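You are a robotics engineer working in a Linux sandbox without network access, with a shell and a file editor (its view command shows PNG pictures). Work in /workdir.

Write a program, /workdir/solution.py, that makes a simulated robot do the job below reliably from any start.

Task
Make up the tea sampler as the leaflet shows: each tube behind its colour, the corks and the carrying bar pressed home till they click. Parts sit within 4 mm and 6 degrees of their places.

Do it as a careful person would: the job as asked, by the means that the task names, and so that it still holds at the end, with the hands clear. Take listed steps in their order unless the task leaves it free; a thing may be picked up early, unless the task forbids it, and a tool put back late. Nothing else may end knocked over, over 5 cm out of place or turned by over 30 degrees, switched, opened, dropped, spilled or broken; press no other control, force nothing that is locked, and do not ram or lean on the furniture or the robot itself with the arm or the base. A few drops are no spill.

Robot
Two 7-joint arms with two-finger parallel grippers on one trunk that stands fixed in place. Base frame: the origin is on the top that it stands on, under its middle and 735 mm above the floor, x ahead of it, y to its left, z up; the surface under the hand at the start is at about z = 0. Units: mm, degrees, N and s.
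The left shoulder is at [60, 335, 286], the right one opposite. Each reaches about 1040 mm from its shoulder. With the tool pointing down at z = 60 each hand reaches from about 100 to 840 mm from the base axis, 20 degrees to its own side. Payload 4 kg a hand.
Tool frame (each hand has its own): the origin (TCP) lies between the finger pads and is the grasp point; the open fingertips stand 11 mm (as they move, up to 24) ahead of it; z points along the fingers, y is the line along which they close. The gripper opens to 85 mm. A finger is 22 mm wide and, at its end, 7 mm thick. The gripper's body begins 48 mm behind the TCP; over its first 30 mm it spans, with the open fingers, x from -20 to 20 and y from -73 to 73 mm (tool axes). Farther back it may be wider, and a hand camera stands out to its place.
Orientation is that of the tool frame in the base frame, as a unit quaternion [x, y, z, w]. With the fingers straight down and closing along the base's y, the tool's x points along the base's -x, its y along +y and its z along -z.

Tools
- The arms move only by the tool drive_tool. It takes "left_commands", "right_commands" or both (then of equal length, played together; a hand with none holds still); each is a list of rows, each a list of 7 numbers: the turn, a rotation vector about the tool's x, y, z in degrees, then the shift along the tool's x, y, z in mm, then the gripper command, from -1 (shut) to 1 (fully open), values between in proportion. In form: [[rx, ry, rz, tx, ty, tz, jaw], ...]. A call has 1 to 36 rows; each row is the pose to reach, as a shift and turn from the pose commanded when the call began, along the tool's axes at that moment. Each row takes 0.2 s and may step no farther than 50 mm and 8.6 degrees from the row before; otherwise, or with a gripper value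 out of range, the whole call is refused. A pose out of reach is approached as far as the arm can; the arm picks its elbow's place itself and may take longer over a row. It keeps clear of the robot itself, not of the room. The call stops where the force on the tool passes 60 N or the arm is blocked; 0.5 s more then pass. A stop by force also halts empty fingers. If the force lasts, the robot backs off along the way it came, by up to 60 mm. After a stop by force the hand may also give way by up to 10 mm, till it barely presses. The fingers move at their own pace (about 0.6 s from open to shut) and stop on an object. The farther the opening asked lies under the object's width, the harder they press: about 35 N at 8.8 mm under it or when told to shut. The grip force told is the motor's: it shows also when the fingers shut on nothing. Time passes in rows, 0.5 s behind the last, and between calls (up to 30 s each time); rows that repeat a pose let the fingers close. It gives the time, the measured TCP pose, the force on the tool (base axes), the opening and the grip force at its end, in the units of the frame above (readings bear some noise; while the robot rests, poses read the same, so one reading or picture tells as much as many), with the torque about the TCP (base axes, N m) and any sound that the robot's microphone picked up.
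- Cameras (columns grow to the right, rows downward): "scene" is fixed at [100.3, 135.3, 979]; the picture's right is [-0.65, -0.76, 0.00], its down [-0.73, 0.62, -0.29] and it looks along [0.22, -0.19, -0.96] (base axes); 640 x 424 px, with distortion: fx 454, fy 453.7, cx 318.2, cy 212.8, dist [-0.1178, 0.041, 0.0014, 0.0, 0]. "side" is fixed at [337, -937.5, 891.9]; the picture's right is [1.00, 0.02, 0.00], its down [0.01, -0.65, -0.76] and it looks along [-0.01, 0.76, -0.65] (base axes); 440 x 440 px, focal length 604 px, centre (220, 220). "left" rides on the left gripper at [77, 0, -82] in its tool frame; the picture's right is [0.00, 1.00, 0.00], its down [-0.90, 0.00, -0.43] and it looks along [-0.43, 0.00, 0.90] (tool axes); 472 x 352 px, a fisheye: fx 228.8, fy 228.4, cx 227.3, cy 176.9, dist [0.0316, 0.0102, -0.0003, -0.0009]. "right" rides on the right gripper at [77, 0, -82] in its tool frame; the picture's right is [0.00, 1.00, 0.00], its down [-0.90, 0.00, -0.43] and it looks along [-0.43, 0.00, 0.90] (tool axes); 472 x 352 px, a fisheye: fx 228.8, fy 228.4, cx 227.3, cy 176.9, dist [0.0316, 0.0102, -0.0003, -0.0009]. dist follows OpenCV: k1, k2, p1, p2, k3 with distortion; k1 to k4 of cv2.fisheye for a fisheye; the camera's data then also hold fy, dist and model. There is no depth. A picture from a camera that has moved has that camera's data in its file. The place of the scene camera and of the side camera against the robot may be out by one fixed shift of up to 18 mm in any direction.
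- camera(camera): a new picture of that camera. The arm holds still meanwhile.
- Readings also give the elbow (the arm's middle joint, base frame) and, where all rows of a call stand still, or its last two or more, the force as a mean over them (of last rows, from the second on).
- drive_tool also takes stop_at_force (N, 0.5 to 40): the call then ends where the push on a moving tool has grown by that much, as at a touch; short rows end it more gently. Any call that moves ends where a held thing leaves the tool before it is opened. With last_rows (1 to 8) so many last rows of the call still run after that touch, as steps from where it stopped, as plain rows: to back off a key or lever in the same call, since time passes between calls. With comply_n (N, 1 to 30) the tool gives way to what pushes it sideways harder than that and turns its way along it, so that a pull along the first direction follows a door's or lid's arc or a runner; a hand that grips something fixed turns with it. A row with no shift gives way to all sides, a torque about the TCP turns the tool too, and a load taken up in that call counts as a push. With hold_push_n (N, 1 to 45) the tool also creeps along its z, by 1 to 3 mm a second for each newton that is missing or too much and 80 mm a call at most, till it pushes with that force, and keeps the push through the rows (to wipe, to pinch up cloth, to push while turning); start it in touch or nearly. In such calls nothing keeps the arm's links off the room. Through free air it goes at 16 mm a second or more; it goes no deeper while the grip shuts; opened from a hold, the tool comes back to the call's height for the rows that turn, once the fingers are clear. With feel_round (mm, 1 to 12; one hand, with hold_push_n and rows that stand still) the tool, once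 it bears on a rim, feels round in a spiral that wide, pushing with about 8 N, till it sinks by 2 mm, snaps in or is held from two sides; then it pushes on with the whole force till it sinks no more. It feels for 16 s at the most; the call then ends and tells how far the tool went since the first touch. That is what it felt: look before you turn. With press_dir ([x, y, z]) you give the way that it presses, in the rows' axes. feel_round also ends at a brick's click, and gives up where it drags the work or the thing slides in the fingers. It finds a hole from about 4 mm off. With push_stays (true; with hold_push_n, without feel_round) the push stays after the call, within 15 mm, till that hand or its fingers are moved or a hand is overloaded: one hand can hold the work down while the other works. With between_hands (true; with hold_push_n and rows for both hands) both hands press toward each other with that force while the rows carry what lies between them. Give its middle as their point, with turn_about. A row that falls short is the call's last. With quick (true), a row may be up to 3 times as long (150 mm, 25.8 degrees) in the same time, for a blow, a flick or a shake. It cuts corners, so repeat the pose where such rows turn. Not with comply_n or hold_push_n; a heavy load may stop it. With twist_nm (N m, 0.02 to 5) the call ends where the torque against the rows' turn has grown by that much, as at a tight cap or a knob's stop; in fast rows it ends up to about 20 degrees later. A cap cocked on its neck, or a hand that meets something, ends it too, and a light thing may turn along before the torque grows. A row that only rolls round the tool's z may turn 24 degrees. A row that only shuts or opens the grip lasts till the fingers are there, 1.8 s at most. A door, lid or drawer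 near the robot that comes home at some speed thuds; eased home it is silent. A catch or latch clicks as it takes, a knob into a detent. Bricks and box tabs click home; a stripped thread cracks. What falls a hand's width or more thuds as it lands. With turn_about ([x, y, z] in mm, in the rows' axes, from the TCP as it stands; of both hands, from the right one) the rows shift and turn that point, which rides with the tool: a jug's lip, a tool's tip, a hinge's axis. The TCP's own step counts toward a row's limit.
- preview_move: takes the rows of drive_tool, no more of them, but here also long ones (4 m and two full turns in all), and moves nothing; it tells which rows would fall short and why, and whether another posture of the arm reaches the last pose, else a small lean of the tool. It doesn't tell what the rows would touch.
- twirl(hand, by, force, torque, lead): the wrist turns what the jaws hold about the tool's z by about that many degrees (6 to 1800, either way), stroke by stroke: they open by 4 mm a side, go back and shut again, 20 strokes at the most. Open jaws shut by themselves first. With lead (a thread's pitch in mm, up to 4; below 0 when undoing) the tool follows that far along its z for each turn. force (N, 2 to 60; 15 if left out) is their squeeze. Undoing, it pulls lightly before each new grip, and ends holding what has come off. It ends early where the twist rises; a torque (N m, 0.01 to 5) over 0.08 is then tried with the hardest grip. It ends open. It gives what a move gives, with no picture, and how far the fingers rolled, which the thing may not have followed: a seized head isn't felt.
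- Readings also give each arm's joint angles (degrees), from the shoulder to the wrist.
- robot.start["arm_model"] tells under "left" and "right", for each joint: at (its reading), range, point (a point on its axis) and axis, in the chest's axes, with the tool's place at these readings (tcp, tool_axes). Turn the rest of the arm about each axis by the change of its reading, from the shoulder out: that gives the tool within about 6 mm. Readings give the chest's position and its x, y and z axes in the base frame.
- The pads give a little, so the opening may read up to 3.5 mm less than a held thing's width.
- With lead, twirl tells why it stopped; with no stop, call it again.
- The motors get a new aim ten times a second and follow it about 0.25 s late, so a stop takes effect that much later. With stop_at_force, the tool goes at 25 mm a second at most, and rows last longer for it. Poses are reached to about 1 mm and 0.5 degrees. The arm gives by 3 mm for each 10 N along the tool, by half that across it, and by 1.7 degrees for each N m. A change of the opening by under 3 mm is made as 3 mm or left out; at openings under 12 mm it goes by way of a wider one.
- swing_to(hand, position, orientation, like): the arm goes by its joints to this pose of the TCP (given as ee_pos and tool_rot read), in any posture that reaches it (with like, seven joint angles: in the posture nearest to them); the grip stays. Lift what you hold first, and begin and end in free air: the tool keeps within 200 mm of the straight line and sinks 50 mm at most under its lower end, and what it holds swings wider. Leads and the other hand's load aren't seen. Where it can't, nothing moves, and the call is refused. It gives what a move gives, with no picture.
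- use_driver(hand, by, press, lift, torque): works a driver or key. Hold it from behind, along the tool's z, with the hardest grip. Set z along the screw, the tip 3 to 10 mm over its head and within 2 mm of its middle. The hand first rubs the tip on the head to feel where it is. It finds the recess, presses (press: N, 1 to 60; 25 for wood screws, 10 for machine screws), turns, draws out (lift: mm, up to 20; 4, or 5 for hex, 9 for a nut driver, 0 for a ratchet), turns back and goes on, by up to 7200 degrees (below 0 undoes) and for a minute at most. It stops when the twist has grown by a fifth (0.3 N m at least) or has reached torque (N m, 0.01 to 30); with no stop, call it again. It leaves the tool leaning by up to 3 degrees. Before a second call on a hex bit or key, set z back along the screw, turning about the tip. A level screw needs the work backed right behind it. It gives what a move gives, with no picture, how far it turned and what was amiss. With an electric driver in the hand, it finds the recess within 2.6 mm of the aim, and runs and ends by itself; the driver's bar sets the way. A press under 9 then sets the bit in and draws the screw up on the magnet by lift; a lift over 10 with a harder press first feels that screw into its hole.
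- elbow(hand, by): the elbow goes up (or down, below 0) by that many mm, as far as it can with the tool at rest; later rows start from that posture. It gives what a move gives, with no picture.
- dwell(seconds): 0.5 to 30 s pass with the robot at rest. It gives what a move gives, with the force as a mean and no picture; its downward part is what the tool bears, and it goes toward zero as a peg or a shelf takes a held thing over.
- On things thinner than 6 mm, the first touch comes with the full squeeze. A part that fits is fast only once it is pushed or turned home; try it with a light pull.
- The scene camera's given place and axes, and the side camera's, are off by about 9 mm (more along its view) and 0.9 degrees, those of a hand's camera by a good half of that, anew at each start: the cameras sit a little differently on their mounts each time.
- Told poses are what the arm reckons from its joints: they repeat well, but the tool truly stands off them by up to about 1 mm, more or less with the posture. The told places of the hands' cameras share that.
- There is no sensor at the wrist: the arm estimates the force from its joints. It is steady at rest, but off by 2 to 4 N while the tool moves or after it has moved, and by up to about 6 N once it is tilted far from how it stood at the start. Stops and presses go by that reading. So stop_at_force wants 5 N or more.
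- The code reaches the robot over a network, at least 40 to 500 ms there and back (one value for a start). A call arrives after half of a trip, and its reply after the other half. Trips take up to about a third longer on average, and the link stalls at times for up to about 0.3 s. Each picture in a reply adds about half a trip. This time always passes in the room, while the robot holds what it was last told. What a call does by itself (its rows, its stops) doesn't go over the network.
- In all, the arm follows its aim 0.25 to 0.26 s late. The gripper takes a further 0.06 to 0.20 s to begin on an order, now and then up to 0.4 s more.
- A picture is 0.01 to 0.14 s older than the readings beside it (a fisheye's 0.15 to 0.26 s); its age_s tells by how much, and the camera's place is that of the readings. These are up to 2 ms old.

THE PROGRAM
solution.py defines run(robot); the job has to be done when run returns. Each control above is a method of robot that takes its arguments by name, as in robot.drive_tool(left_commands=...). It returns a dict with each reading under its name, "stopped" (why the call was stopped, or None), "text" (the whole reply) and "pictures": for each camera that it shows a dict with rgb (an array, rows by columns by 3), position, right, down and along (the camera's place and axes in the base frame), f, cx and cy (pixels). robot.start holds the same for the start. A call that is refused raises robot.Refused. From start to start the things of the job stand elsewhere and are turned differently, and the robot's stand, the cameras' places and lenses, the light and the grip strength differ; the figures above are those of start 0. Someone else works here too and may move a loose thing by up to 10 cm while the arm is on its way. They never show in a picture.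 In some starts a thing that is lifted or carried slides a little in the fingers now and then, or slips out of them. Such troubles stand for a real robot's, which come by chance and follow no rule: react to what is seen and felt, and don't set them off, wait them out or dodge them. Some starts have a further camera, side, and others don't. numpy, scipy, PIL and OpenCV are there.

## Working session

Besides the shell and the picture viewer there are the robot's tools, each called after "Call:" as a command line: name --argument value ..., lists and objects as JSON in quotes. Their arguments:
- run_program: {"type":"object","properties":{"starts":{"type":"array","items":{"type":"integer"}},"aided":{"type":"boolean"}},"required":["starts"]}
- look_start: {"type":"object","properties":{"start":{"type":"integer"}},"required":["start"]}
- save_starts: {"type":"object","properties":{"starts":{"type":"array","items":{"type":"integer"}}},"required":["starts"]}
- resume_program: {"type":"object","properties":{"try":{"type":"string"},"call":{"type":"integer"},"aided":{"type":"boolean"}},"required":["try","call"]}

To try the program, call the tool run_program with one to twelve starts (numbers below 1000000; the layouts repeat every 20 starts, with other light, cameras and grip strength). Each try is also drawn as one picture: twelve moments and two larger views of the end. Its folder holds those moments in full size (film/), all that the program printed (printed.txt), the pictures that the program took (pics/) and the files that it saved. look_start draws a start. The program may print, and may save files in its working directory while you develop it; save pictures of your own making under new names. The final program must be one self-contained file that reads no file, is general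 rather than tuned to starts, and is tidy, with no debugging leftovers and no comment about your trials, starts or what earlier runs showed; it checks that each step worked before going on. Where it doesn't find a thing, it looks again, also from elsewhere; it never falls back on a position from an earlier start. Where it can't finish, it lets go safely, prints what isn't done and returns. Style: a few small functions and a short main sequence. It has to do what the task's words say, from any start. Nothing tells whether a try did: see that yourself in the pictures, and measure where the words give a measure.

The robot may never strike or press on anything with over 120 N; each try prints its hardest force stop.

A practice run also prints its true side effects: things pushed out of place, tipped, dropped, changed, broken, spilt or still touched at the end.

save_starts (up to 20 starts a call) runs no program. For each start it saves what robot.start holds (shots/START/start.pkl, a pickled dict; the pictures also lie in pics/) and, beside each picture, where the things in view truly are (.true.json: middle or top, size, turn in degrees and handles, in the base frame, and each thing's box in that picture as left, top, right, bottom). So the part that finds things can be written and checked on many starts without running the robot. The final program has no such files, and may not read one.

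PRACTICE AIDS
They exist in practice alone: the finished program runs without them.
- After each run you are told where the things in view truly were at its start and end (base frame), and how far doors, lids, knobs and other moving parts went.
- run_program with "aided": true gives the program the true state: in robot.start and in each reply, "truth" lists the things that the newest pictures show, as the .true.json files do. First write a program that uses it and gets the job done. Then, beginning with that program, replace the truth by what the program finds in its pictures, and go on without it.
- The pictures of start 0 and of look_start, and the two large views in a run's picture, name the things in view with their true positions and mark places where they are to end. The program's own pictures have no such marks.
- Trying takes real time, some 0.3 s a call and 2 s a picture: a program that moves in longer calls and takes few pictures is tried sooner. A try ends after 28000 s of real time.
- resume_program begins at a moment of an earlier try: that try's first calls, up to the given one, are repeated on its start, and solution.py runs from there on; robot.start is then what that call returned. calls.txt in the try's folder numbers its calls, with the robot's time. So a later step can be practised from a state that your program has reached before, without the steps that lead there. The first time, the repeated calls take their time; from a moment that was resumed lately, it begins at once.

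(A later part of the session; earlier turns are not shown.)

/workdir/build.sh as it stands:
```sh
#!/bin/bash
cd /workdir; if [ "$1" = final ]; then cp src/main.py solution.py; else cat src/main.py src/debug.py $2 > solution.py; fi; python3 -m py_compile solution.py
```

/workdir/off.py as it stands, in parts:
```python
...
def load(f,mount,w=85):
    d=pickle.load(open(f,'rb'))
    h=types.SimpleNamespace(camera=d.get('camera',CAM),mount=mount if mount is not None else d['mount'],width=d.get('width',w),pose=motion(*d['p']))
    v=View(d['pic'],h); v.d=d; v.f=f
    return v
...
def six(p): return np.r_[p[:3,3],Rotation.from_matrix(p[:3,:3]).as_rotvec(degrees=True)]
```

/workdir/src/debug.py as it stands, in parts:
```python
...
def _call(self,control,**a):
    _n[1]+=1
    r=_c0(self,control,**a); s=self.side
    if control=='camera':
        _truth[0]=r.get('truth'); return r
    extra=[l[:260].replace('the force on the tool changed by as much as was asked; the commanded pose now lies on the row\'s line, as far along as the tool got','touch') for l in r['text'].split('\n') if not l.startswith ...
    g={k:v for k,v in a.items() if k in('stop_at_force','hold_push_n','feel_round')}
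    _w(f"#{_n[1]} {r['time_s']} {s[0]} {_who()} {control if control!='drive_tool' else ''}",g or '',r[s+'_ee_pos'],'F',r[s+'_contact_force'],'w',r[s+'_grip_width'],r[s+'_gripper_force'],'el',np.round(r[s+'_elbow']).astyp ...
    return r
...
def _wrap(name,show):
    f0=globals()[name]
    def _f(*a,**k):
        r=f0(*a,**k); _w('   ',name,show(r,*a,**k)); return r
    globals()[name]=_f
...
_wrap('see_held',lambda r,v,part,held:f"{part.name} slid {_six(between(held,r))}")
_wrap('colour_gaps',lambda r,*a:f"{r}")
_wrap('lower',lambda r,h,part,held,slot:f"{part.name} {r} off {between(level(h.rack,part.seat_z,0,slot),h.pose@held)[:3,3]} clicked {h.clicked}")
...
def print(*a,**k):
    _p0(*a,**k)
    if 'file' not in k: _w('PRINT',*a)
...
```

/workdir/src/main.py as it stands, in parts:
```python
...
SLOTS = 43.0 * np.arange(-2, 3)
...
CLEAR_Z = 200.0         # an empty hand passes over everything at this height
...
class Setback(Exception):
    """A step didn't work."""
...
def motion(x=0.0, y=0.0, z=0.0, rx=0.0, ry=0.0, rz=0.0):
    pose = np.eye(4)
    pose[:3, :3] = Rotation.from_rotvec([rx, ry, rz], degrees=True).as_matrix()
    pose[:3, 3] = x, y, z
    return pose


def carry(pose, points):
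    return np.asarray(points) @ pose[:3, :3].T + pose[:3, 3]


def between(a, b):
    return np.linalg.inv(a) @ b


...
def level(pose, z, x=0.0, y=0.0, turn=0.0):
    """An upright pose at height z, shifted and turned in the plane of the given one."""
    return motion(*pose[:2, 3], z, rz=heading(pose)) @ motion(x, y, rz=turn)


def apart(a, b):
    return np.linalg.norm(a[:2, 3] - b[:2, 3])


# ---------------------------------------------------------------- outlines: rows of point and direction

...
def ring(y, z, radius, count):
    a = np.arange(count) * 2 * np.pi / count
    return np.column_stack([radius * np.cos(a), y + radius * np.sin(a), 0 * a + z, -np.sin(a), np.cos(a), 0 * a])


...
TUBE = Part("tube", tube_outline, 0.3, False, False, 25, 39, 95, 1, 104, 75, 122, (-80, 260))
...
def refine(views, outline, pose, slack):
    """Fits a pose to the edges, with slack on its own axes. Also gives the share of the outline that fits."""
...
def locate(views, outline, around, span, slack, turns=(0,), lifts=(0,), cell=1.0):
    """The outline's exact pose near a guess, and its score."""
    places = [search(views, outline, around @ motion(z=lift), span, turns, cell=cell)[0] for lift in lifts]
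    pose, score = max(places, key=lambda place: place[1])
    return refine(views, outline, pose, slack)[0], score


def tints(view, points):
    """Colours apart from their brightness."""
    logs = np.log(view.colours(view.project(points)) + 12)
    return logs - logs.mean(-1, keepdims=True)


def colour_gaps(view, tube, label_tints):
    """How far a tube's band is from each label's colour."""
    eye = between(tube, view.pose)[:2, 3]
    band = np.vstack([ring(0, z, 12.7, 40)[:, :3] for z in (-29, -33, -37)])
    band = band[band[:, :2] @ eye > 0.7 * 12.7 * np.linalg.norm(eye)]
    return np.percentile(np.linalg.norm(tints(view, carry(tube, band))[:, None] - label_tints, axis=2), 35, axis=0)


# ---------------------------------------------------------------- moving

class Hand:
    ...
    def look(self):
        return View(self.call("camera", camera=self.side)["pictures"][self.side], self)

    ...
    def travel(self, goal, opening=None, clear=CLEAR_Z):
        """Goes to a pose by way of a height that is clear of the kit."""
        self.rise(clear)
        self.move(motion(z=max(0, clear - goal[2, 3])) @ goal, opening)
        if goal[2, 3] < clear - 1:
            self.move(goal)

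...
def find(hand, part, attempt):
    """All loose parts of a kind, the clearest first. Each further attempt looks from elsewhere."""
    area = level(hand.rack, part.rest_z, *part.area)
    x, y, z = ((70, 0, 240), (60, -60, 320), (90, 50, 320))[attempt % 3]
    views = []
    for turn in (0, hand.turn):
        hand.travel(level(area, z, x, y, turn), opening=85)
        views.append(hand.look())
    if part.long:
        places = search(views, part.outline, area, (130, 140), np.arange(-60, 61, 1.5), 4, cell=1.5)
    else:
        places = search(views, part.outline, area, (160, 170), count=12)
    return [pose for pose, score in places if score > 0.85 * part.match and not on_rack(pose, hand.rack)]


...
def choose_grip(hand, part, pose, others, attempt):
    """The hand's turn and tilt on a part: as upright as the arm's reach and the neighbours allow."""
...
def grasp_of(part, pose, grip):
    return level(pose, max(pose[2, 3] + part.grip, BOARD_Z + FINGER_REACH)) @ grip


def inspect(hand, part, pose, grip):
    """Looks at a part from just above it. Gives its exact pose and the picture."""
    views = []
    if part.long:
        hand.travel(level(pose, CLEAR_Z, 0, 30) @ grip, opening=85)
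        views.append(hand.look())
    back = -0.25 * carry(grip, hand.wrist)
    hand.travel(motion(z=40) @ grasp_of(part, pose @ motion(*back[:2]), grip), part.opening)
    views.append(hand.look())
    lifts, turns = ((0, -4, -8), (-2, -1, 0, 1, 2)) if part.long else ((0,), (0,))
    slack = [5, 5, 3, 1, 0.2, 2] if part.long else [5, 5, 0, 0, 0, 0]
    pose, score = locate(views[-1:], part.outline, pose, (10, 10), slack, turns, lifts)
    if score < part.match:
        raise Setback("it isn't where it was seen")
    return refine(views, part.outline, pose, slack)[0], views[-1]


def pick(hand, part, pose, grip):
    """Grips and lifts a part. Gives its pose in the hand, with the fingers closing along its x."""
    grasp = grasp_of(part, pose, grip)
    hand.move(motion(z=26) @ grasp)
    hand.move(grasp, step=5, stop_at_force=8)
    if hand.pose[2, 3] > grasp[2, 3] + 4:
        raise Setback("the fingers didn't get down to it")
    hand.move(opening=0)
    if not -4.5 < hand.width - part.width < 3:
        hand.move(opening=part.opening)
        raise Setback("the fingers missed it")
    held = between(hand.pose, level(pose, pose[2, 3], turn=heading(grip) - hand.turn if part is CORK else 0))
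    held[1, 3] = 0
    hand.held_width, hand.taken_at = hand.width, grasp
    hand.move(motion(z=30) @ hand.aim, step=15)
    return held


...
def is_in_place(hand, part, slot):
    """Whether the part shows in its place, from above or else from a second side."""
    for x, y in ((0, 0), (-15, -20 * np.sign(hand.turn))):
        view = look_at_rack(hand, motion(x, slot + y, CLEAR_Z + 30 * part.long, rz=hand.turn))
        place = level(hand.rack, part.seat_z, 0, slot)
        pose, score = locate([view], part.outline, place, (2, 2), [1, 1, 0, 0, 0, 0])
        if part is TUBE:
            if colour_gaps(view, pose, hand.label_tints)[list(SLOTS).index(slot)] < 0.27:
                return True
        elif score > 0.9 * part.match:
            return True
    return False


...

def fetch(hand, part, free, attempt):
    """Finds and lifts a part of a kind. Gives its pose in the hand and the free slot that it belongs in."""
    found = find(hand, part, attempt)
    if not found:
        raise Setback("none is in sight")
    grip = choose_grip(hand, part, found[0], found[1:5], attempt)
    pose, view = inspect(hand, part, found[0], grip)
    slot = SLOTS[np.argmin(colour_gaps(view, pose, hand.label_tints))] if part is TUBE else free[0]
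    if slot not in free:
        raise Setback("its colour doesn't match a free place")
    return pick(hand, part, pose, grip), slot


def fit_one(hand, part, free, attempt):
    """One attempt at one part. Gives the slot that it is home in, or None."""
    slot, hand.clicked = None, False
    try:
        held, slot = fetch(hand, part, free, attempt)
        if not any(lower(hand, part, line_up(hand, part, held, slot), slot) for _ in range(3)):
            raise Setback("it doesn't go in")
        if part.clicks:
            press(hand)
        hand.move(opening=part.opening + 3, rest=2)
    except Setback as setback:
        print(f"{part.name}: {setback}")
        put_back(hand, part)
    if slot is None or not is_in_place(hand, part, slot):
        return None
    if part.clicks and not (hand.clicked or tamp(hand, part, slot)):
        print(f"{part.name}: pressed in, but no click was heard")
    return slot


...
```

```bash
cd /workdir && ls runs/011_start8 | head -120; grep -n "search\|locate\|colour_gaps\|choose_grip\|PRINT\|PIC" runs/011_start8/log.txt | sed -n 1,400p | grep -v labels_outline | cut -c1-260 | tail -90
```

```text
001_r_calibrate.pkl
002_r_calibrate.pkl
003_r_calibrate.pkl
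004_r_calibrate.pkl
005_r_calibrate.pkl
006_r_calibrate.pkl
007_r_calibrate.pkl
008_r_find.pkl
009_r_find.pkl
010_r_inspect.pkl
011_r_inspect.pkl
012_r_line_up.pkl
013_r_is_in_place.pkl
014_l_calibrate.pkl
015_l_calibrate.pkl
016_l_calibrate.pkl
017_l_calibrate.pkl
018_l_calibrate.pkl
019_l_calibrate.pkl
020_l_calibrate.pkl
021_l_find.pkl
022_l_find.pkl
023_l_inspect.pkl
024_l_line_up.pkl
025_l_is_in_place.pkl
026_l_find.pkl
027_l_find.pkl
028_l_inspect.pkl
029_l_line_up.pkl
030_l_is_in_place.pkl
031_l_find.pkl
032_l_find.pkl
033_l_inspect.pkl
034_l_line_up.pkl
035_l_is_in_place.pkl
036_l_find.pkl
037_l_find.pkl
038_l_inspect.pkl
039_l_line_up.pkl
040_l_is_in_place.pkl
041_l_find.pkl
042_l_find.pkl
043_l_inspect.pkl
044_l_find.pkl
045_l_find.pkl
046_l_inspect.pkl
047_l_find.pkl
048_l_find.pkl
049_l_inspect.pkl
050_l_find.pkl
051_l_find.pkl
052_l_inspect.pkl
053_l_find.pkl
054_l_find.pkl
055_l_inspect.pkl
056_l_find.pkl
057_l_find.pkl
058_l_inspect.pkl
calls.txt
film
film.png
log.txt
pics
printed.txt
solution.py
start.pkl
92:    locate tube_outline [241.12 246.58 104.     0.     0.    -0.01] score 0.60 d [ 0.49  0.42  0.    0.    0.   -0.  ] TRUE green tea tube d [0.12 0.58 0.  ] yaw -90.0 tilt 0
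93:    colour_gaps [0.47 1.   0.96 0.76 0.07]
102:#69 PIC 024_l_line_up
104:    locate tube_outline [369.3  132.01 197.51   0.1   -0.08   0.04] score 0.33 d [ 0.    0.   -1.48  0.    0.   -0.  ] TRUE green tea tube d [-0.7   0.01 -0.49] yaw -80.0 tilt 1
114:#77 PIC 025_l_is_in_place
116:    locate tube_outline [369.7  133.44 122.     0.     0.     0.03] score 0.56 d [-0.9   1.38  0.    0.    0.   -0.  ] TRUE green tea tube d [-0.3   0.44  0.  ] yaw -80.0 tilt 0
117:    colour_gaps [0.31 0.89 0.87 0.78 0.07]
120:#79 PIC 026_l_find
122:#81 PIC 027_l_find
123:    search (341,276):0.67 (241,306):0.65 (341,337):0.49 (240,366):0.47 (238,333):0.23 (250,256):0.22 (353,182):0.21 (377,187):0.19 (260,322):0.18 (235,282):0.18 (269,167):0.17 (327,205):0.17
124:    choose_grip turn 90 tilt -0 reach 314
127:#84 PIC 028_l_inspect
128:    locate tube_outline [340.79 276.28 104.     0.     0.     0.03] score 0.56 d [ 0.27  0.24  0.    0.    0.   -0.  ] TRUE red tea tube d [-0.21  0.28  0.  ] yaw -90.0 tilt 0
129:    colour_gaps [0.77 1.41 0.08 0.77 1.01]
138:#92 PIC 029_l_line_up
140:    locate tube_outline [370.77  46.08 197.34   0.06  -0.03   0.06] score 0.37 d [ 0.07  0.   -1.26  0.    0.   -0.  ] TRUE red tea tube d [-0.23  0.08  0.34] yaw -90.0 tilt 0
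150:#100 PIC 030_l_is_in_place
152:    locate tube_outline [369.46  46.14 122.     0.     0.    -0.03] score 0.56 d [-0.88  0.32  0.    0.    0.    0.  ] TRUE red tea tube d [-0.54  0.14  0.  ] yaw -90.0 tilt 0
153:    colour_gaps [0.6  1.25 0.09 0.77 0.88]
156:#102 PIC 031_l_find
158:#104 PIC 032_l_find
159:    search (239,306):0.64 (240,366):0.49 (340,336):0.48 (343,269):0.26 (376,185):0.23 (246,252):0.21 (237,333):0.21 (320,366):0.19 (350,182):0.19 (257,323):0.18 (234,281):0.18 (267,167):0.17
160:    choose_grip turn 90 tilt -20 reach 250
163:#107 PIC 033_l_inspect
164:    locate tube_outline [240.73 306.57 104.     0.     0.    -0.03] score 0.54 d [1.25 0.69 0.   0.   0.   0.  ] TRUE blue tea tube d [-0.27  0.57  0.  ] yaw -90.0 tilt 0
165:    colour_gaps [0.65 0.02 1.31 1.6  0.9 ]
174:#115 PIC 034_l_line_up
176:    locate tube_outline [370.37   3.07 198.84  -0.01  -0.01  -0.02] score 0.30 d [ 0.17  0.   -0.06 -0.   -0.   -0.  ] TRUE blue tea tube d [-0.63  0.07 -0.16] yaw -97.0 tilt 1
186:#123 PIC 035_l_is_in_place
188:    locate tube_outline [370.1    4.   122.     0.     0.    -0.05] score 0.61 d [-0.17  0.88  0.    0.    0.    0.  ] TRUE blue tea tube d [-0.9 -0.   0. ] yaw -97.0 tilt 0
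189:    colour_gaps [0.47 0.18 1.13 1.43 0.77]
192:#125 PIC 036_l_find
194:#127 PIC 037_l_find
195:    search (341,336):0.51 (241,366):0.49 (343,268):0.25 (247,305):0.23 (246,253):0.20 (376,181):0.20 (378,206):0.19 (267,167):0.19 (387,161):0.18 (325,205):0.17 (321,366):0.16 (350,183):0.16
196:    choose_grip turn 90 tilt -0 reach 309
199:#130 PIC 038_l_inspect
200:    locate tube_outline [340.79 336.26 104.     0.     0.    -0.05] score 0.50 d [0.25 0.11 0.   0.   0.   0.  ] TRUE white tea tube d [-0.21  0.26  0.  ] yaw -90.0 tilt 0
201:    colour_gaps [0.04 0.75 0.7  0.92 0.45]
210:#138 PIC 039_l_line_up
212:    locate tube_outline [370.25 -39.64 198.29  -0.07  -0.01   0.05] score 0.53 d [ 0.15  0.   -0.01  0.   -0.   -0.  ] TRUE white tea tube d [ 0.25  0.36 -0.71] yaw -90.0 tilt 0
222:#146 PIC 040_l_is_in_place
224:    locate tube_outline [370.48 -40.52 122.     0.     0.    -0.05] score 0.52 d [-0.04 -0.29  0.    0.    0.    0.  ] TRUE white tea tube d [-0.52  0.48  0.  ] yaw -90.0 tilt 0
225:    colour_gaps [0.06 0.77 0.6  0.45 0.45]
228:#148 PIC 041_l_find
230:#150 PIC 042_l_find
231:    search (241,366):0.47 (344,268):0.26 (248,306):0.26 (335,332):0.23 (378,185):0.22 (352,182):0.21 (268,166):0.19 (250,256):0.18 (254,391):0.17 (325,204):0.17 (389,161):0.16 (353,230):0.16
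232:    choose_grip turn 60 tilt 10 reach 254
235:#153 PIC 043_l_inspect
236:    locate tube_outline [248.1  374.53 104.     0.     0.    -0.05] score 0.44 d [7.25 8.66 0.   0.   0.   0.  ] TRUE yellow tea tube d [7.1  8.53 0.  ] yaw -90.0 tilt 0
237:    colour_gaps [0.26 0.97 0.62 0.69 0.39]
238:PRINT tube: its colour doesn't match a free place
241:#156 PIC 044_l_find
243:#158 PIC 045_l_find
244:    search (245,246):0.43 (240,367):0.37 (248,294):0.35 (331,272):0.29 (332,323):0.24 (263,231):0.22 (370,146):0.21 (383,177):0.19 (270,196):0.19 (343,303):0.18 (265,148):0.16 (353,162):0.16
245:    choose_grip turn 90 tilt -5 reach 253
248:#161 PIC 046_l_inspect
249:    locate tube_outline [241.44 235.57 104.     0.     0.    -0.05] score 0.22 d [ -3.29 -10.3    0.     0.     0.     0.  ] TRUE yellow tea tube d [   0.44 -130.43    0.  ] yaw -90.0 tilt 0
250:PRINT tube: it isn't where it was seen
253:#164 PIC 047_l_find
255:#166 PIC 048_l_find
256:    search (240,366):0.55 (346,276):0.40 (337,339):0.35 (250,313):0.29 (249,260):0.21 (333,180):0.19 (368,138):0.18 (236,341):0.17 (259,383):0.16 (381,203):0.16 (282,416):0.15 (208,175):0.14
257:    choose_grip turn 60 tilt 10 reach 253
260:#169 PIC 049_l_inspect
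261:    locate tube_outline [248.29 374.68 104.     0.     0.    -0.05] score 0.44 d [8.45 8.81 0.   0.   0.   0.  ] TRUE yellow tea tube d [7.29 8.68 0.  ] yaw -90.0 tilt 0
262:    colour_gaps [0.26 0.97 0.62 0.69 0.39]
263:PRINT tube: its colour doesn't match a free place
266:#172 PIC 050_l_find
268:#174 PIC 051_l_find
269:    search (240,366):0.49 (344,269):0.27 (248,306):0.25 (335,332):0.23 (377,185):0.23 (249,256):0.21 (388,164):0.18 (268,167):0.17 (352,181):0.17 (379,207):0.16 (326,205):0.15 (285,367):0.15
270:    choose_grip turn 60 tilt 10 reach 253
273:#177 PIC 052_l_inspect
274:    locate tube_outline [248.09 374.81 104.     0.     0.    -0.05] score 0.43 d [8.25 8.94 0.   0.   0.   0.  ] TRUE yellow tea tube d [7.09 8.81 0.  ] yaw -90.0 tilt 0
275:    colour_gaps [0.26 0.97 0.62 0.69 0.39]
276:PRINT tube: its colour doesn't match a free place
279:#180 PIC 053_l_find
281:#182 PIC 054_l_find
282:    search (245,246):0.43 (239,367):0.39 (247,294):0.35 (330,272):0.28 (331,323):0.25 (368,147):0.24 (262,231):0.24 (269,196):0.20 (372,186):0.20 (385,163):0.18 (336,177):0.17 (343,303):0.17
283:    choose_grip turn 90 tilt -5 reach 253
286:#185 PIC 055_l_inspect
287:    locate tube_outline [240.97 235.59 104.     0.     0.    -0.05] score 0.23 d [ -3.76 -10.28   0.     0.     0.     0.  ] TRUE yellow tea tube d [  -0.03 -130.41    0.  ] yaw -90.0 tilt 0
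288:PRINT tube: it isn't where it was seen
291:#188 PIC 056_l_find
293:#190 PIC 057_l_find
294:    search (240,367):0.53 (346,277):0.41 (336,341):0.37 (250,315):0.29 (249,264):0.20 (242,337):0.19 (379,188):0.18 (332,294):0.17 (332,179):0.17 (256,386):0.17 (367,141):0.16 (269,253):0.15
295:    choose_grip turn 60 tilt 10 reach 253
298:#193 PIC 058_l_inspect
299:    locate tube_outline [248.36 374.89 104.     0.     0.    -0.05] score 0.44 d [8.52 8.02 0.   0.   0.   0.  ] TRUE yellow tea tube d [7.36 8.89 0.  ] yaw -90.0 tilt 0
300:    colour_gaps [0.27 0.97 0.62 0.69 0.4 ]
301:PRINT tube: its colour doesn't match a free place
302:PRINT Stopped (no success with the tube). Not done: tube, cork, carrying bar.
```

```bash
cd /workdir && cat mont.py; python3 mont.py v/a.png 3 1.4 runs/011_start8/04[12345]*.pkl runs/011_start8/048*.pkl
```

```text
import sys,pickle,cv2,numpy as np
def load(f):
    if f.endswith('.pkl'):
        d=pickle.load(open(f,'rb')); d=d.get('pic',d); return d['rgb'][:,:,::-1].copy()
    return cv2.imread(f)
def mont(ims,cols,sc=2,flip=True):
    ims=[cv2.resize(i[::-1,::-1] if flip else i,None,fx=sc,fy=sc,interpolation=cv2.INTER_CUBIC) for i in ims]
    h=max(i.shape[0] for i in ims); w=max(i.shape[1] for i in ims)
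    ims=[np.pad(i,((0,h-i.shape[0]),(0,w-i.shape[1]),(0,0))) for i in ims]
    while len(ims)%cols: ims.append(ims[0]*0)
    return np.vstack([np.hstack(ims[k:k+cols]) for k in range(0,len(ims),cols)])
if __name__=='__main__':
    out,cols,sc=sys.argv[1],int(sys.argv[2]),float(sys.argv[3])
    cv2.imwrite(out,mont([load(f) for f in sys.argv[4:]],cols,sc))
```

View /workdir/v/a.png

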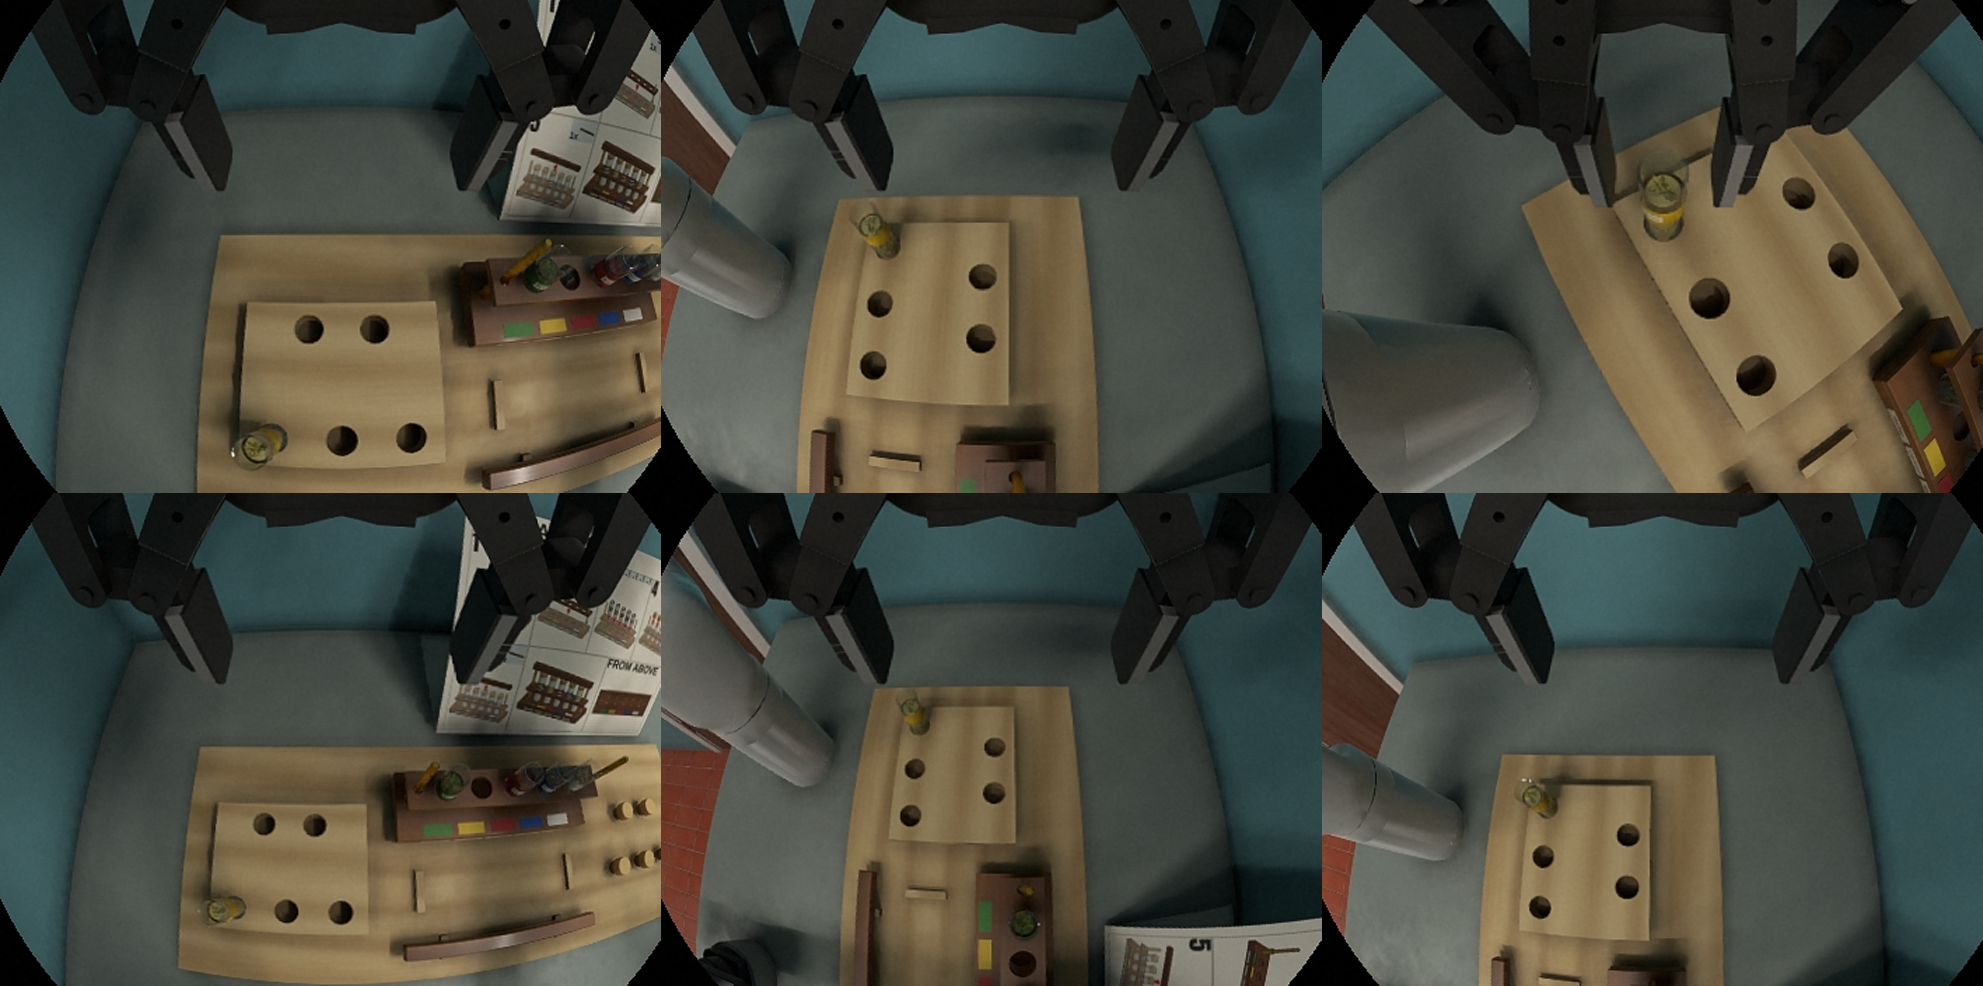

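```bash
cd /workdir && python3 - <<'E'
import re
s=open('src/main.py').read()
old=s[s.index('def inspect('):s.index('def pick(')]
new='''def inspect(hand, part, pose, grip):
    """Looks at a part from just above it. Gives its exact pose, or None if it isn't there, and the picture."""
    views = []
    if part.long:
        hand.travel(level(pose, CLEAR_Z, 0, 30) @ grip, opening=85)
        views.append(hand.look())
    back = -0.25 * carry(grip, hand.wrist)
    hand.travel(motion(z=40) @ grasp_of(part, pose @ motion(*back[:2]), grip), part.opening)
    views.append(hand.look())
    if part.long:
        slack = [5, 5, 3, 1, 0.2, 2]
        pose, score = locate(views[-1:], part.outline, pose, (10, 10), slack, range(-2, 3), (0, -4, -8))
        pose = refine(views, part.outline, pose, slack)[0]
    else:
        pose, score = locate(views, part.outline, pose, (4, 4), [5, 5, 0, 0, 0, 0])
    return pose if score > part.match else None, views[-1]


'''
s=s.replace(old,new)
old=s[s.index('def fetch('):s.index('def fit_one(')]
new='''def fetch(hand, part, free, attempt):
    """Finds and lifts a part of a kind. Gives its pose in the hand and the free slot that it belongs in."""
    found = find(hand, part, attempt)
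    for guess in found[:3]:
        grip = choose_grip(hand, part, guess, [other for other in found[:len(free)] if other is not guess], attempt)
        pose, view = inspect(hand, part, guess, grip)
        if pose is not None:
            slot = slot_by_colour(view, pose, hand.label_tints) if part is TUBE else free[0]
            if slot in free:
                return pick(hand, part, pose, grip), slot
    raise Setback("none is in sight")


'''
s=s.replace(old,new)
old=s[s.index('def colour_gaps('):s.index('# ---------------------------------------------------------------- moving')]
new='''def slot_by_colour(view, tube, label_tints):
    """The slot whose label has the colour of the tube's band, or None."""
    eye = between(tube, view.pose)[:2, 3]
    band = np.vstack([ring(0, z, 12.7, 40)[:, :3] for z in (-29, -33, -37)])
    band = band[band[:, :2] @ eye > 0.7 * 12.7 * np.linalg.norm(eye)]
    gaps = np.percentile(np.linalg.norm(tints(view, carry(tube, band))[:, None] - label_tints, axis=2), 35, axis=0)
    return SLOTS[np.argmin(gaps)] if gaps.min() < 0.3 else None


'''
s=s.replace(old,new)
s=s.replace('''            if colour_gaps(view, pose, hand.label_tints)[list(SLOTS).index(slot)] < 0.27:
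''','''            if slot_by_colour(view, pose, hand.label_tints) == slot:
''')
s=s.replace("((70, 0, 240), (60, -60, 320), (90, 50, 320))[attempt % 3]","((70, 0, 240), (40, -50, 260), (100, 50, 280))[attempt % 3]")
s=s.replace('''def apart(a, b):
    return np.linalg.norm(a[:2, 3] - b[:2, 3])


''','')
open('src/main.py','w').write(s)
d=open('src/debug.py').read()
d=d.replace("if not l.startswith(('left_','right_','chest','time_s'))]","if not l.startswith(('left_','right_','chest','time_s')) and 'joints allow a turn' not in l]")
d=d.replace('''_wrap('colour_gaps',lambda r,*a:f"{r}")''','''def _gaps(view,tube,label_tints):
    eye = between(tube, view.pose)[:2, 3]
    band = np.vstack([ring(0, z, 12.7, 40)[:, :3] for z in (-29, -33, -37)])
    band = band[band[:, :2] @ eye > 0.7 * 12.7 * np.linalg.norm(eye)]
    return np.percentile(np.linalg.norm(tints(view, carry(tube, band))[:, None] - label_tints, axis=2), 35, axis=0)
_wrap('slot_by_colour',lambda r,*a:f"{r} {_gaps(*a)}")''')
open('src/debug.py','w').write(d)
E
cat > t1.py <<'E'
from off import *
exec(open('src/debug.py').read().split("def _gaps")[1].split("_wrap(")[0].join(["def _gaps",""]))
for f in ['043','049']:
    v=load(glob.glob(f'runs/011_start8/{f}*pkl')[0],None)
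    p,s=locate([v],tube_outline,motion(240.5,366,104),(4,4),[5,5,0,0,0,0])
    print(six(p),s,_gaps(v,p,v.d['tints']))
E
python3 t1.py; ./build.sh dev
```

```text
[241.32 366.18 104.     0.     0.     0.  ] 0.4178827702999115 [0.45 1.15 0.61 0.09 0.47]
[241.34 366.4  104.     0.     0.     0.  ] 0.41787517070770264 [0.46 1.17 0.62 0.09 0.48]
```

Call:
run_program --starts '[8,0]' --aided true

```text
start 8: the program ran to its end; ended at 474 s after 334 calls; force stops 0; side effects: none; picture: runs/012_start8/film.png
truly, at the start (base frame, mm): hole plate middle [261.0, 63.0, 21.0], turned 99.0 degrees; green tea tube middle [241.0, 246.0, 57.0], turned -90.0 degrees; yellow tea tube middle [241.0, 366.0, 57.0], turned -90.0 degrees; red tea tube middle [341.0, 276.0, 57.0], turned -90.0 degrees; blue tea tube middle [241.0, 306.0, 57.0], turned -90.0 degrees; white tea tube middle [341.0, 336.0, 57.0], turned -90.0 degrees; cork middle [251.0, -154.0, 22.0], turned -90.0 degrees; cork middle [251.0, -214.0, 22.0], turned -90.0 degrees; cork middle [251.0, -274.0, 22.0], turned -90.0 degrees; cork middle [331.0, -184.0, 22.0], turned -90.0 degrees; cork middle [331.0, -244.0, 22.0], turned -90.0 degrees; carrying bar middle [191.0, 46.0, 26.0], turned -90.0 degrees; sampler leaflet middle [567.0, -100.0, 133.0], turned -91.0 degrees; sampler rack middle [363.0, 46.0, 79.0], turned -90.0 degrees; sampler work board middle [301.0, 46.0, 16.0], turned -90.0 degrees
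truly, at the end (base frame, mm): hole plate middle [372.0, 47.0, 71.0], turned 90.0 degrees; green tea tube middle [371.0, 132.0, 75.0], turned -89.0 degrees; yellow tea tube middle [371.0, 90.0, 75.0], turned -86.0 degrees; red tea tube middle [372.0, 47.0, 75.0], turned -90.0 degrees; blue tea tube middle [371.0, 4.0, 75.0], turned -81.0 degrees; white tea tube middle [371.0, -40.0, 75.0], turned -84.0 degrees; cork middle [371.0, -40.0, 123.0], turned -90.0 degrees; cork middle [372.0, 47.0, 123.0], turned -150.0 degrees; cork middle [371.0, 132.0, 123.0], turned -118.0 degrees; cork middle [371.0, 4.0, 123.0], turned -90.0 degrees; cork middle [371.0, 90.0, 123.0], turned -89.0 degrees; carrying bar middle [371.0, 47.0, 147.0], turned -90.0 degrees; sampler leaflet middle [567.0, -100.0, 133.0], turned -91.0 degrees; sampler work board middle [301.0, 46.0, 16.0], turned -90.0 degrees; sampler rack middle [364.0, 47.0, 79.0], turned -90.0 degrees
The tea sampler is made up.

start 0: the program ran to its end; ended at 507 s after 333 calls; force stops 0; side effects: none; picture: runs/012_start0/film.png
truly, at the start (base frame, mm): hole plate middle [311.0, -4.0, 21.0], turned -90.0 degrees; green tea tube middle [291.0, 196.0, 57.0], turned -90.0 degrees; yellow tea tube middle [291.0, 316.0, 57.0], turned -90.0 degrees; red tea tube middle [391.0, 226.0, 57.0], turned -90.0 degrees; blue tea tube middle [291.0, 256.0, 57.0], turned -90.0 degrees; white tea tube middle [391.0, 286.0, 57.0], turned -90.0 degrees; cork middle [297.0, -191.0, 22.0], turned 29.0 degrees; cork middle [301.0, -264.0, 22.0], turned -90.0 degrees; cork middle [301.0, -324.0, 22.0], turned -90.0 degrees; cork middle [381.0, -234.0, 22.0], turned -90.0 degrees; cork middle [381.0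, -294.0, 22.0], turned -90.0 degrees; carrying bar middle [241.0, -4.0, 26.0], turned -90.0 degrees; sampler rack middle [413.0, -4.0, 79.0], turned -90.0 degrees; sampler work board middle [351.0, -4.0, 16.0], turned -90.0 degrees; sampler leaflet middle [614.0, -133.0, 133.0], turned -90.0 degrees
truly, at the end (base frame, mm): hole plate middle [422.0, -3.0, 71.0], turned -90.0 degrees; green tea tube middle [422.0, 83.0, 75.0], turned -90.0 degrees; yellow tea tube middle [422.0, 40.0, 75.0], turned -90.0 degrees; red tea tube middle [423.0, -3.0, 75.0], turned -90.0 degrees; blue tea tube middle [422.0, -46.0, 75.0], turned -90.0 degrees; white tea tube middle [423.0, -90.0, 75.0], turned -90.0 degrees; cork middle [422.0, -46.0, 123.0], turned 30.0 degrees; cork middle [423.0, -3.0, 123.0], turned -90.0 degrees; cork middle [422.0, 83.0, 123.0], turned -90.0 degrees; cork middle [423.0, -90.0, 123.0], turned -90.0 degrees; cork middle [422.0, 40.0, 123.0], turned -90.0 degrees; carrying bar middle [423.0, 2.0, 158.0], turned -89.0 degrees; sampler leaflet middle [614.0, -133.0, 133.0], turned -90.0 degrees; sampler work board middle [351.0, -4.0, 16.0], turned -90.0 degrees; sampler rack middle [414.0, -3.0, 79.0], turned -90.0 degrees
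carrying bar: pressed in, but no click was heard
The tea sampler is made up.
```

```bash
cd /workdir && tail -48 runs/012_start0/log.txt | cut -c1-330
```

```text
#299 PIC 073_r_inspect
#300 454.8 r inspect   [240.3, -3.9, 200.1] F [3.1, 1.5, -0.3] w 32.0 0.1 el [ 172 -257  685] j 36 19 -32 108 12 56 17 
#301 456.3 r inspect   [240.3, -4.1, 83.1] F [0.8, 1.7, -1.2] w 32.0 0.0 el [ 223 -189  647] j 42 31 -25 118 22 35 8 
#302 PIC 074_r_inspect
    locate bar_outline [240.84 -12.56  27.58  -0.51   0.    -0.11] score 0.82 d [ 0.25 -9.04 -6.42 -0.51 -0.    0.06] TRUE carrying bar d [-0.16 -8.56 -6.42] yaw -90.0 tilt 0
#303 458.0 r pick   [240.2, -9.4, 62.3] F [1.0, 2.4, 0.7] w 32.0 0.1 el [ 230 -176  639] j 44 33 -23 120 24 31 6 
#304 460.1 r pick  {'stop_at_force': 8} [240.7, -9.0, 36.1] F [0.9, 0.0, 1.0] w 32.0 0.2 el [ 238 -155  625] j 46 37 -20 121 26 27 4 
#305 461.7 r pick   [240.7, -9.0, 36.2] F [0.9, 0.1, 1.0] w 18.0 34.8 el [ 238 -155  625] j 46 37 -20 121 26 27 4 
#306 463.0 r pick   [240.3, -9.5, 66.1] F [0.8, 1.2, -2.3] w 18.0 34.4 el [ 229 -179  641] j 43 33 -23 120 24 32 6 
    pick carrying bar held [ 0.13  0.   -8.76 -0.13 -0.25 90.07]
#307 464.7 r line_up   [240.8, -9.2, 200.2] F [3.0, 0.4, -2.7] w 18.0 34.4 el [ 170 -260  686] j 35 18 -32 109 12 56 17 
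#308 466.8 r line_up   [421.5, -4.7, 199.8] F [0.9, 2.1, -0.6] w 18.0 34.8 el [ 265 -243  643] j 25 32 -28 87 16 64 35 
#309 PIC 075_r_line_up
    look_at_rack rack [421.71  -4.13   0.  ] share 0.80
    locate bar_outline [420.85  -4.8  188.07   1.54  -0.08  -0.35] score 0.52 d [-0.65  0.   -2.97  1.55 -0.   -0.37] TRUE carrying bar d [-0.15 -4.8  -9.93] yaw -90.0 tilt 0
    see_held carrying bar slid [-0.65 -0.   -2.97  1.55 -0.   -0.37]
#310 468.4 r lower   [421.9, -3.5, 200.0] F [1.7, 1.4, -1.1] w 18.0 34.9 el [ 267 -237  640] j 26 33 -27 86 17 66 34 
#311 469.6 r lower   [422.4, -3.2, 187.9] F [3.4, 1.4, -1.3] w 18.0 34.4 el [ 271 -234  637] j 26 34 -27 87 17 64 34 
#312 471.9 r lower  {'stop_at_force': 8} [422.5, -2.8, 168.4] F [1.7, 1.4, -0.6] w 18.0 34.3 el [ 278 -231  632] j 26 35 -26 89 18 61 33 ['stopped in row 8 (right hand): touch']
    lower carrying bar True off [0.15 0.98 1.18] clicked False
#313 473.8 r press  {'hold_push_n': 12} [422.5, -3.2, 168.1] F [-1.3, -1.7, 10.4] w 18.0 35.0 el [ 278 -231  632] j 26 35 -26 89 18 61 34 
#314 475.8 r press  {'hold_push_n': 18} [422.4, -3.1, 168.1] F [-1.9, -2.1, 17.5] w 18.0 34.4 el [ 278 -231  632] j 26 35 -26 89 18 61 33 
#315 477.7 r press  {'hold_push_n': 24} [422.6, -3.0, 168.1] F [-3.0, -3.4, 24.5] w 18.0 35.1 el [ 278 -231  632] j 26 35 -26 89 18 61 33 
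#316 479.6 r press  {'hold_push_n': 30} [422.9, -2.9, 167.9] F [-3.8, -4.1, 29.4] w 18.0 34.7 el [ 278 -230  632] j 26 35 -26 89 18 61 33 
#317 481.5 r press  {'hold_push_n': 38} [423.0, -1.5, 159.5] F [-3.9, -4.5, 38.1] w 17.6 35.1 el [ 281 -228  629] j 26 36 -26 90 18 60 33 
    press False
#318 483.6 r fit_one   [422.7, -1.6, 159.2] F [1.9, 0.8, -0.7] w 34.8 0.0 el [ 280 -228  629] j 26 36 -26 90 18 59 33 
#319 484.9 r is_in_place   [422.5, -3.2, 179.7] F [1.3, 1.3, -1.8] w 34.8 0.1 el [ 274 -233  635] j 26 34 -27 88 17 63 34 
#320 486.0 r is_in_place swing_to  [422.5, -3.6, 200.1] F [1.8, 2.2, -2.2] w 34.8 0.1 el [ 274 -243  637] j 24 34 -31 86 19 67 33 
#321 487.1 r is_in_place   [422.3, -4.1, 229.9] F [1.7, 1.4, -1.8] w 34.8 0.1 el [ 262 -253  647] j 22 31 -32 84 17 70 34 
#322 PIC 076_r_is_in_place
    look_at_rack rack [421.54  -3.65  -0.14] share 0.96
    locate bar_outline [422.36  -1.61 155.5    0.     0.    -0.14] score 0.62 d [0.81 2.04 0.   0.   0.   0.  ] TRUE sampler rack d [8.36 2.39 6.5 ] yaw -90.0 tilt 0
    is_in_place carrying bar 0 True
#323 488.6 r tamp   [421.9, -3.7, 199.9] F [2.1, 1.4, -0.6] w 0.0 27.9 el [ 272 -247  640] j 23 33 -31 87 18 65 33 
#324 489.7 r tamp   [422.1, -3.8, 198.3] F [2.1, 1.6, -0.1] w 0.0 28.4 el [ 273 -247  639] j 23 33 -31 87 18 65 33 
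#325 491.7 r tamp  {'stop_at_force': 8} [421.4, -4.3, 189.4] F [2.7, 1.6, 0.3] w 0.0 27.2 el [ 275 -245  637] j 23 34 -31 88 19 64 32 ['stopped in row 6 (right hand): touch']
#326 493.6 r press  {'hold_push_n': 12} [421.7, -4.1, 189.3] F [0.3, -1.4, 12.0] w 0.0 25.2 el [ 275 -245  638] j 23 34 -30 88 19 63 32 
#327 495.5 r press  {'hold_push_n': 18} [421.8, -4.0, 189.3] F [-0.6, -4.3, 19.3] w 0.0 24.7 el [ 274 -245  638] j 23 34 -30 88 19 63 32 
#328 497.4 r press  {'hold_push_n': 24} [421.8, -3.9, 189.3] F [-1.3, -3.9, 22.2] w 0.0 24.4 el [ 274 -245  638] j 23 34 -30 88 19 63 32 
#329 499.4 r press  {'hold_push_n': 30} [422.4, -3.7, 189.3] F [-2.5, -5.6, 29.4] w 0.0 24.2 el [ 274 -245  638] j 23 34 -30 88 19 63 32 
#330 501.3 r press  {'hold_push_n': 38} [423.0, -3.5, 189.3] F [-3.6, -7.6, 38.2] w 0.0 24.8 el [ 274 -245  638] j 23 34 -30 88 19 63 32 
    press False
PRINT carrying bar: pressed in, but no click was heard
#331 502.4 r park   [422.1, -3.4, 189.3] F [0.0, -2.8, 18.8] w 0.0 24.4 el [ 274 -245  638] j 23 34 -30 88 19 63 32 
#332 503.5 r park swing_to  [422.2, -3.2, 200.4] F [1.9, 1.6, -2.0] w 0.0 27.9 el [ 271 -247  641] j 23 33 -31 87 18 65 33 
#333 506.8 r park   [420.6, -304.1, 299.9] F [1.9, 1.9, -0.9] w 0.0 28.3 el [ 139 -420  689] j -44 17 -63 97 16 75 159 
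PRINT The tea sampler is made up.
```

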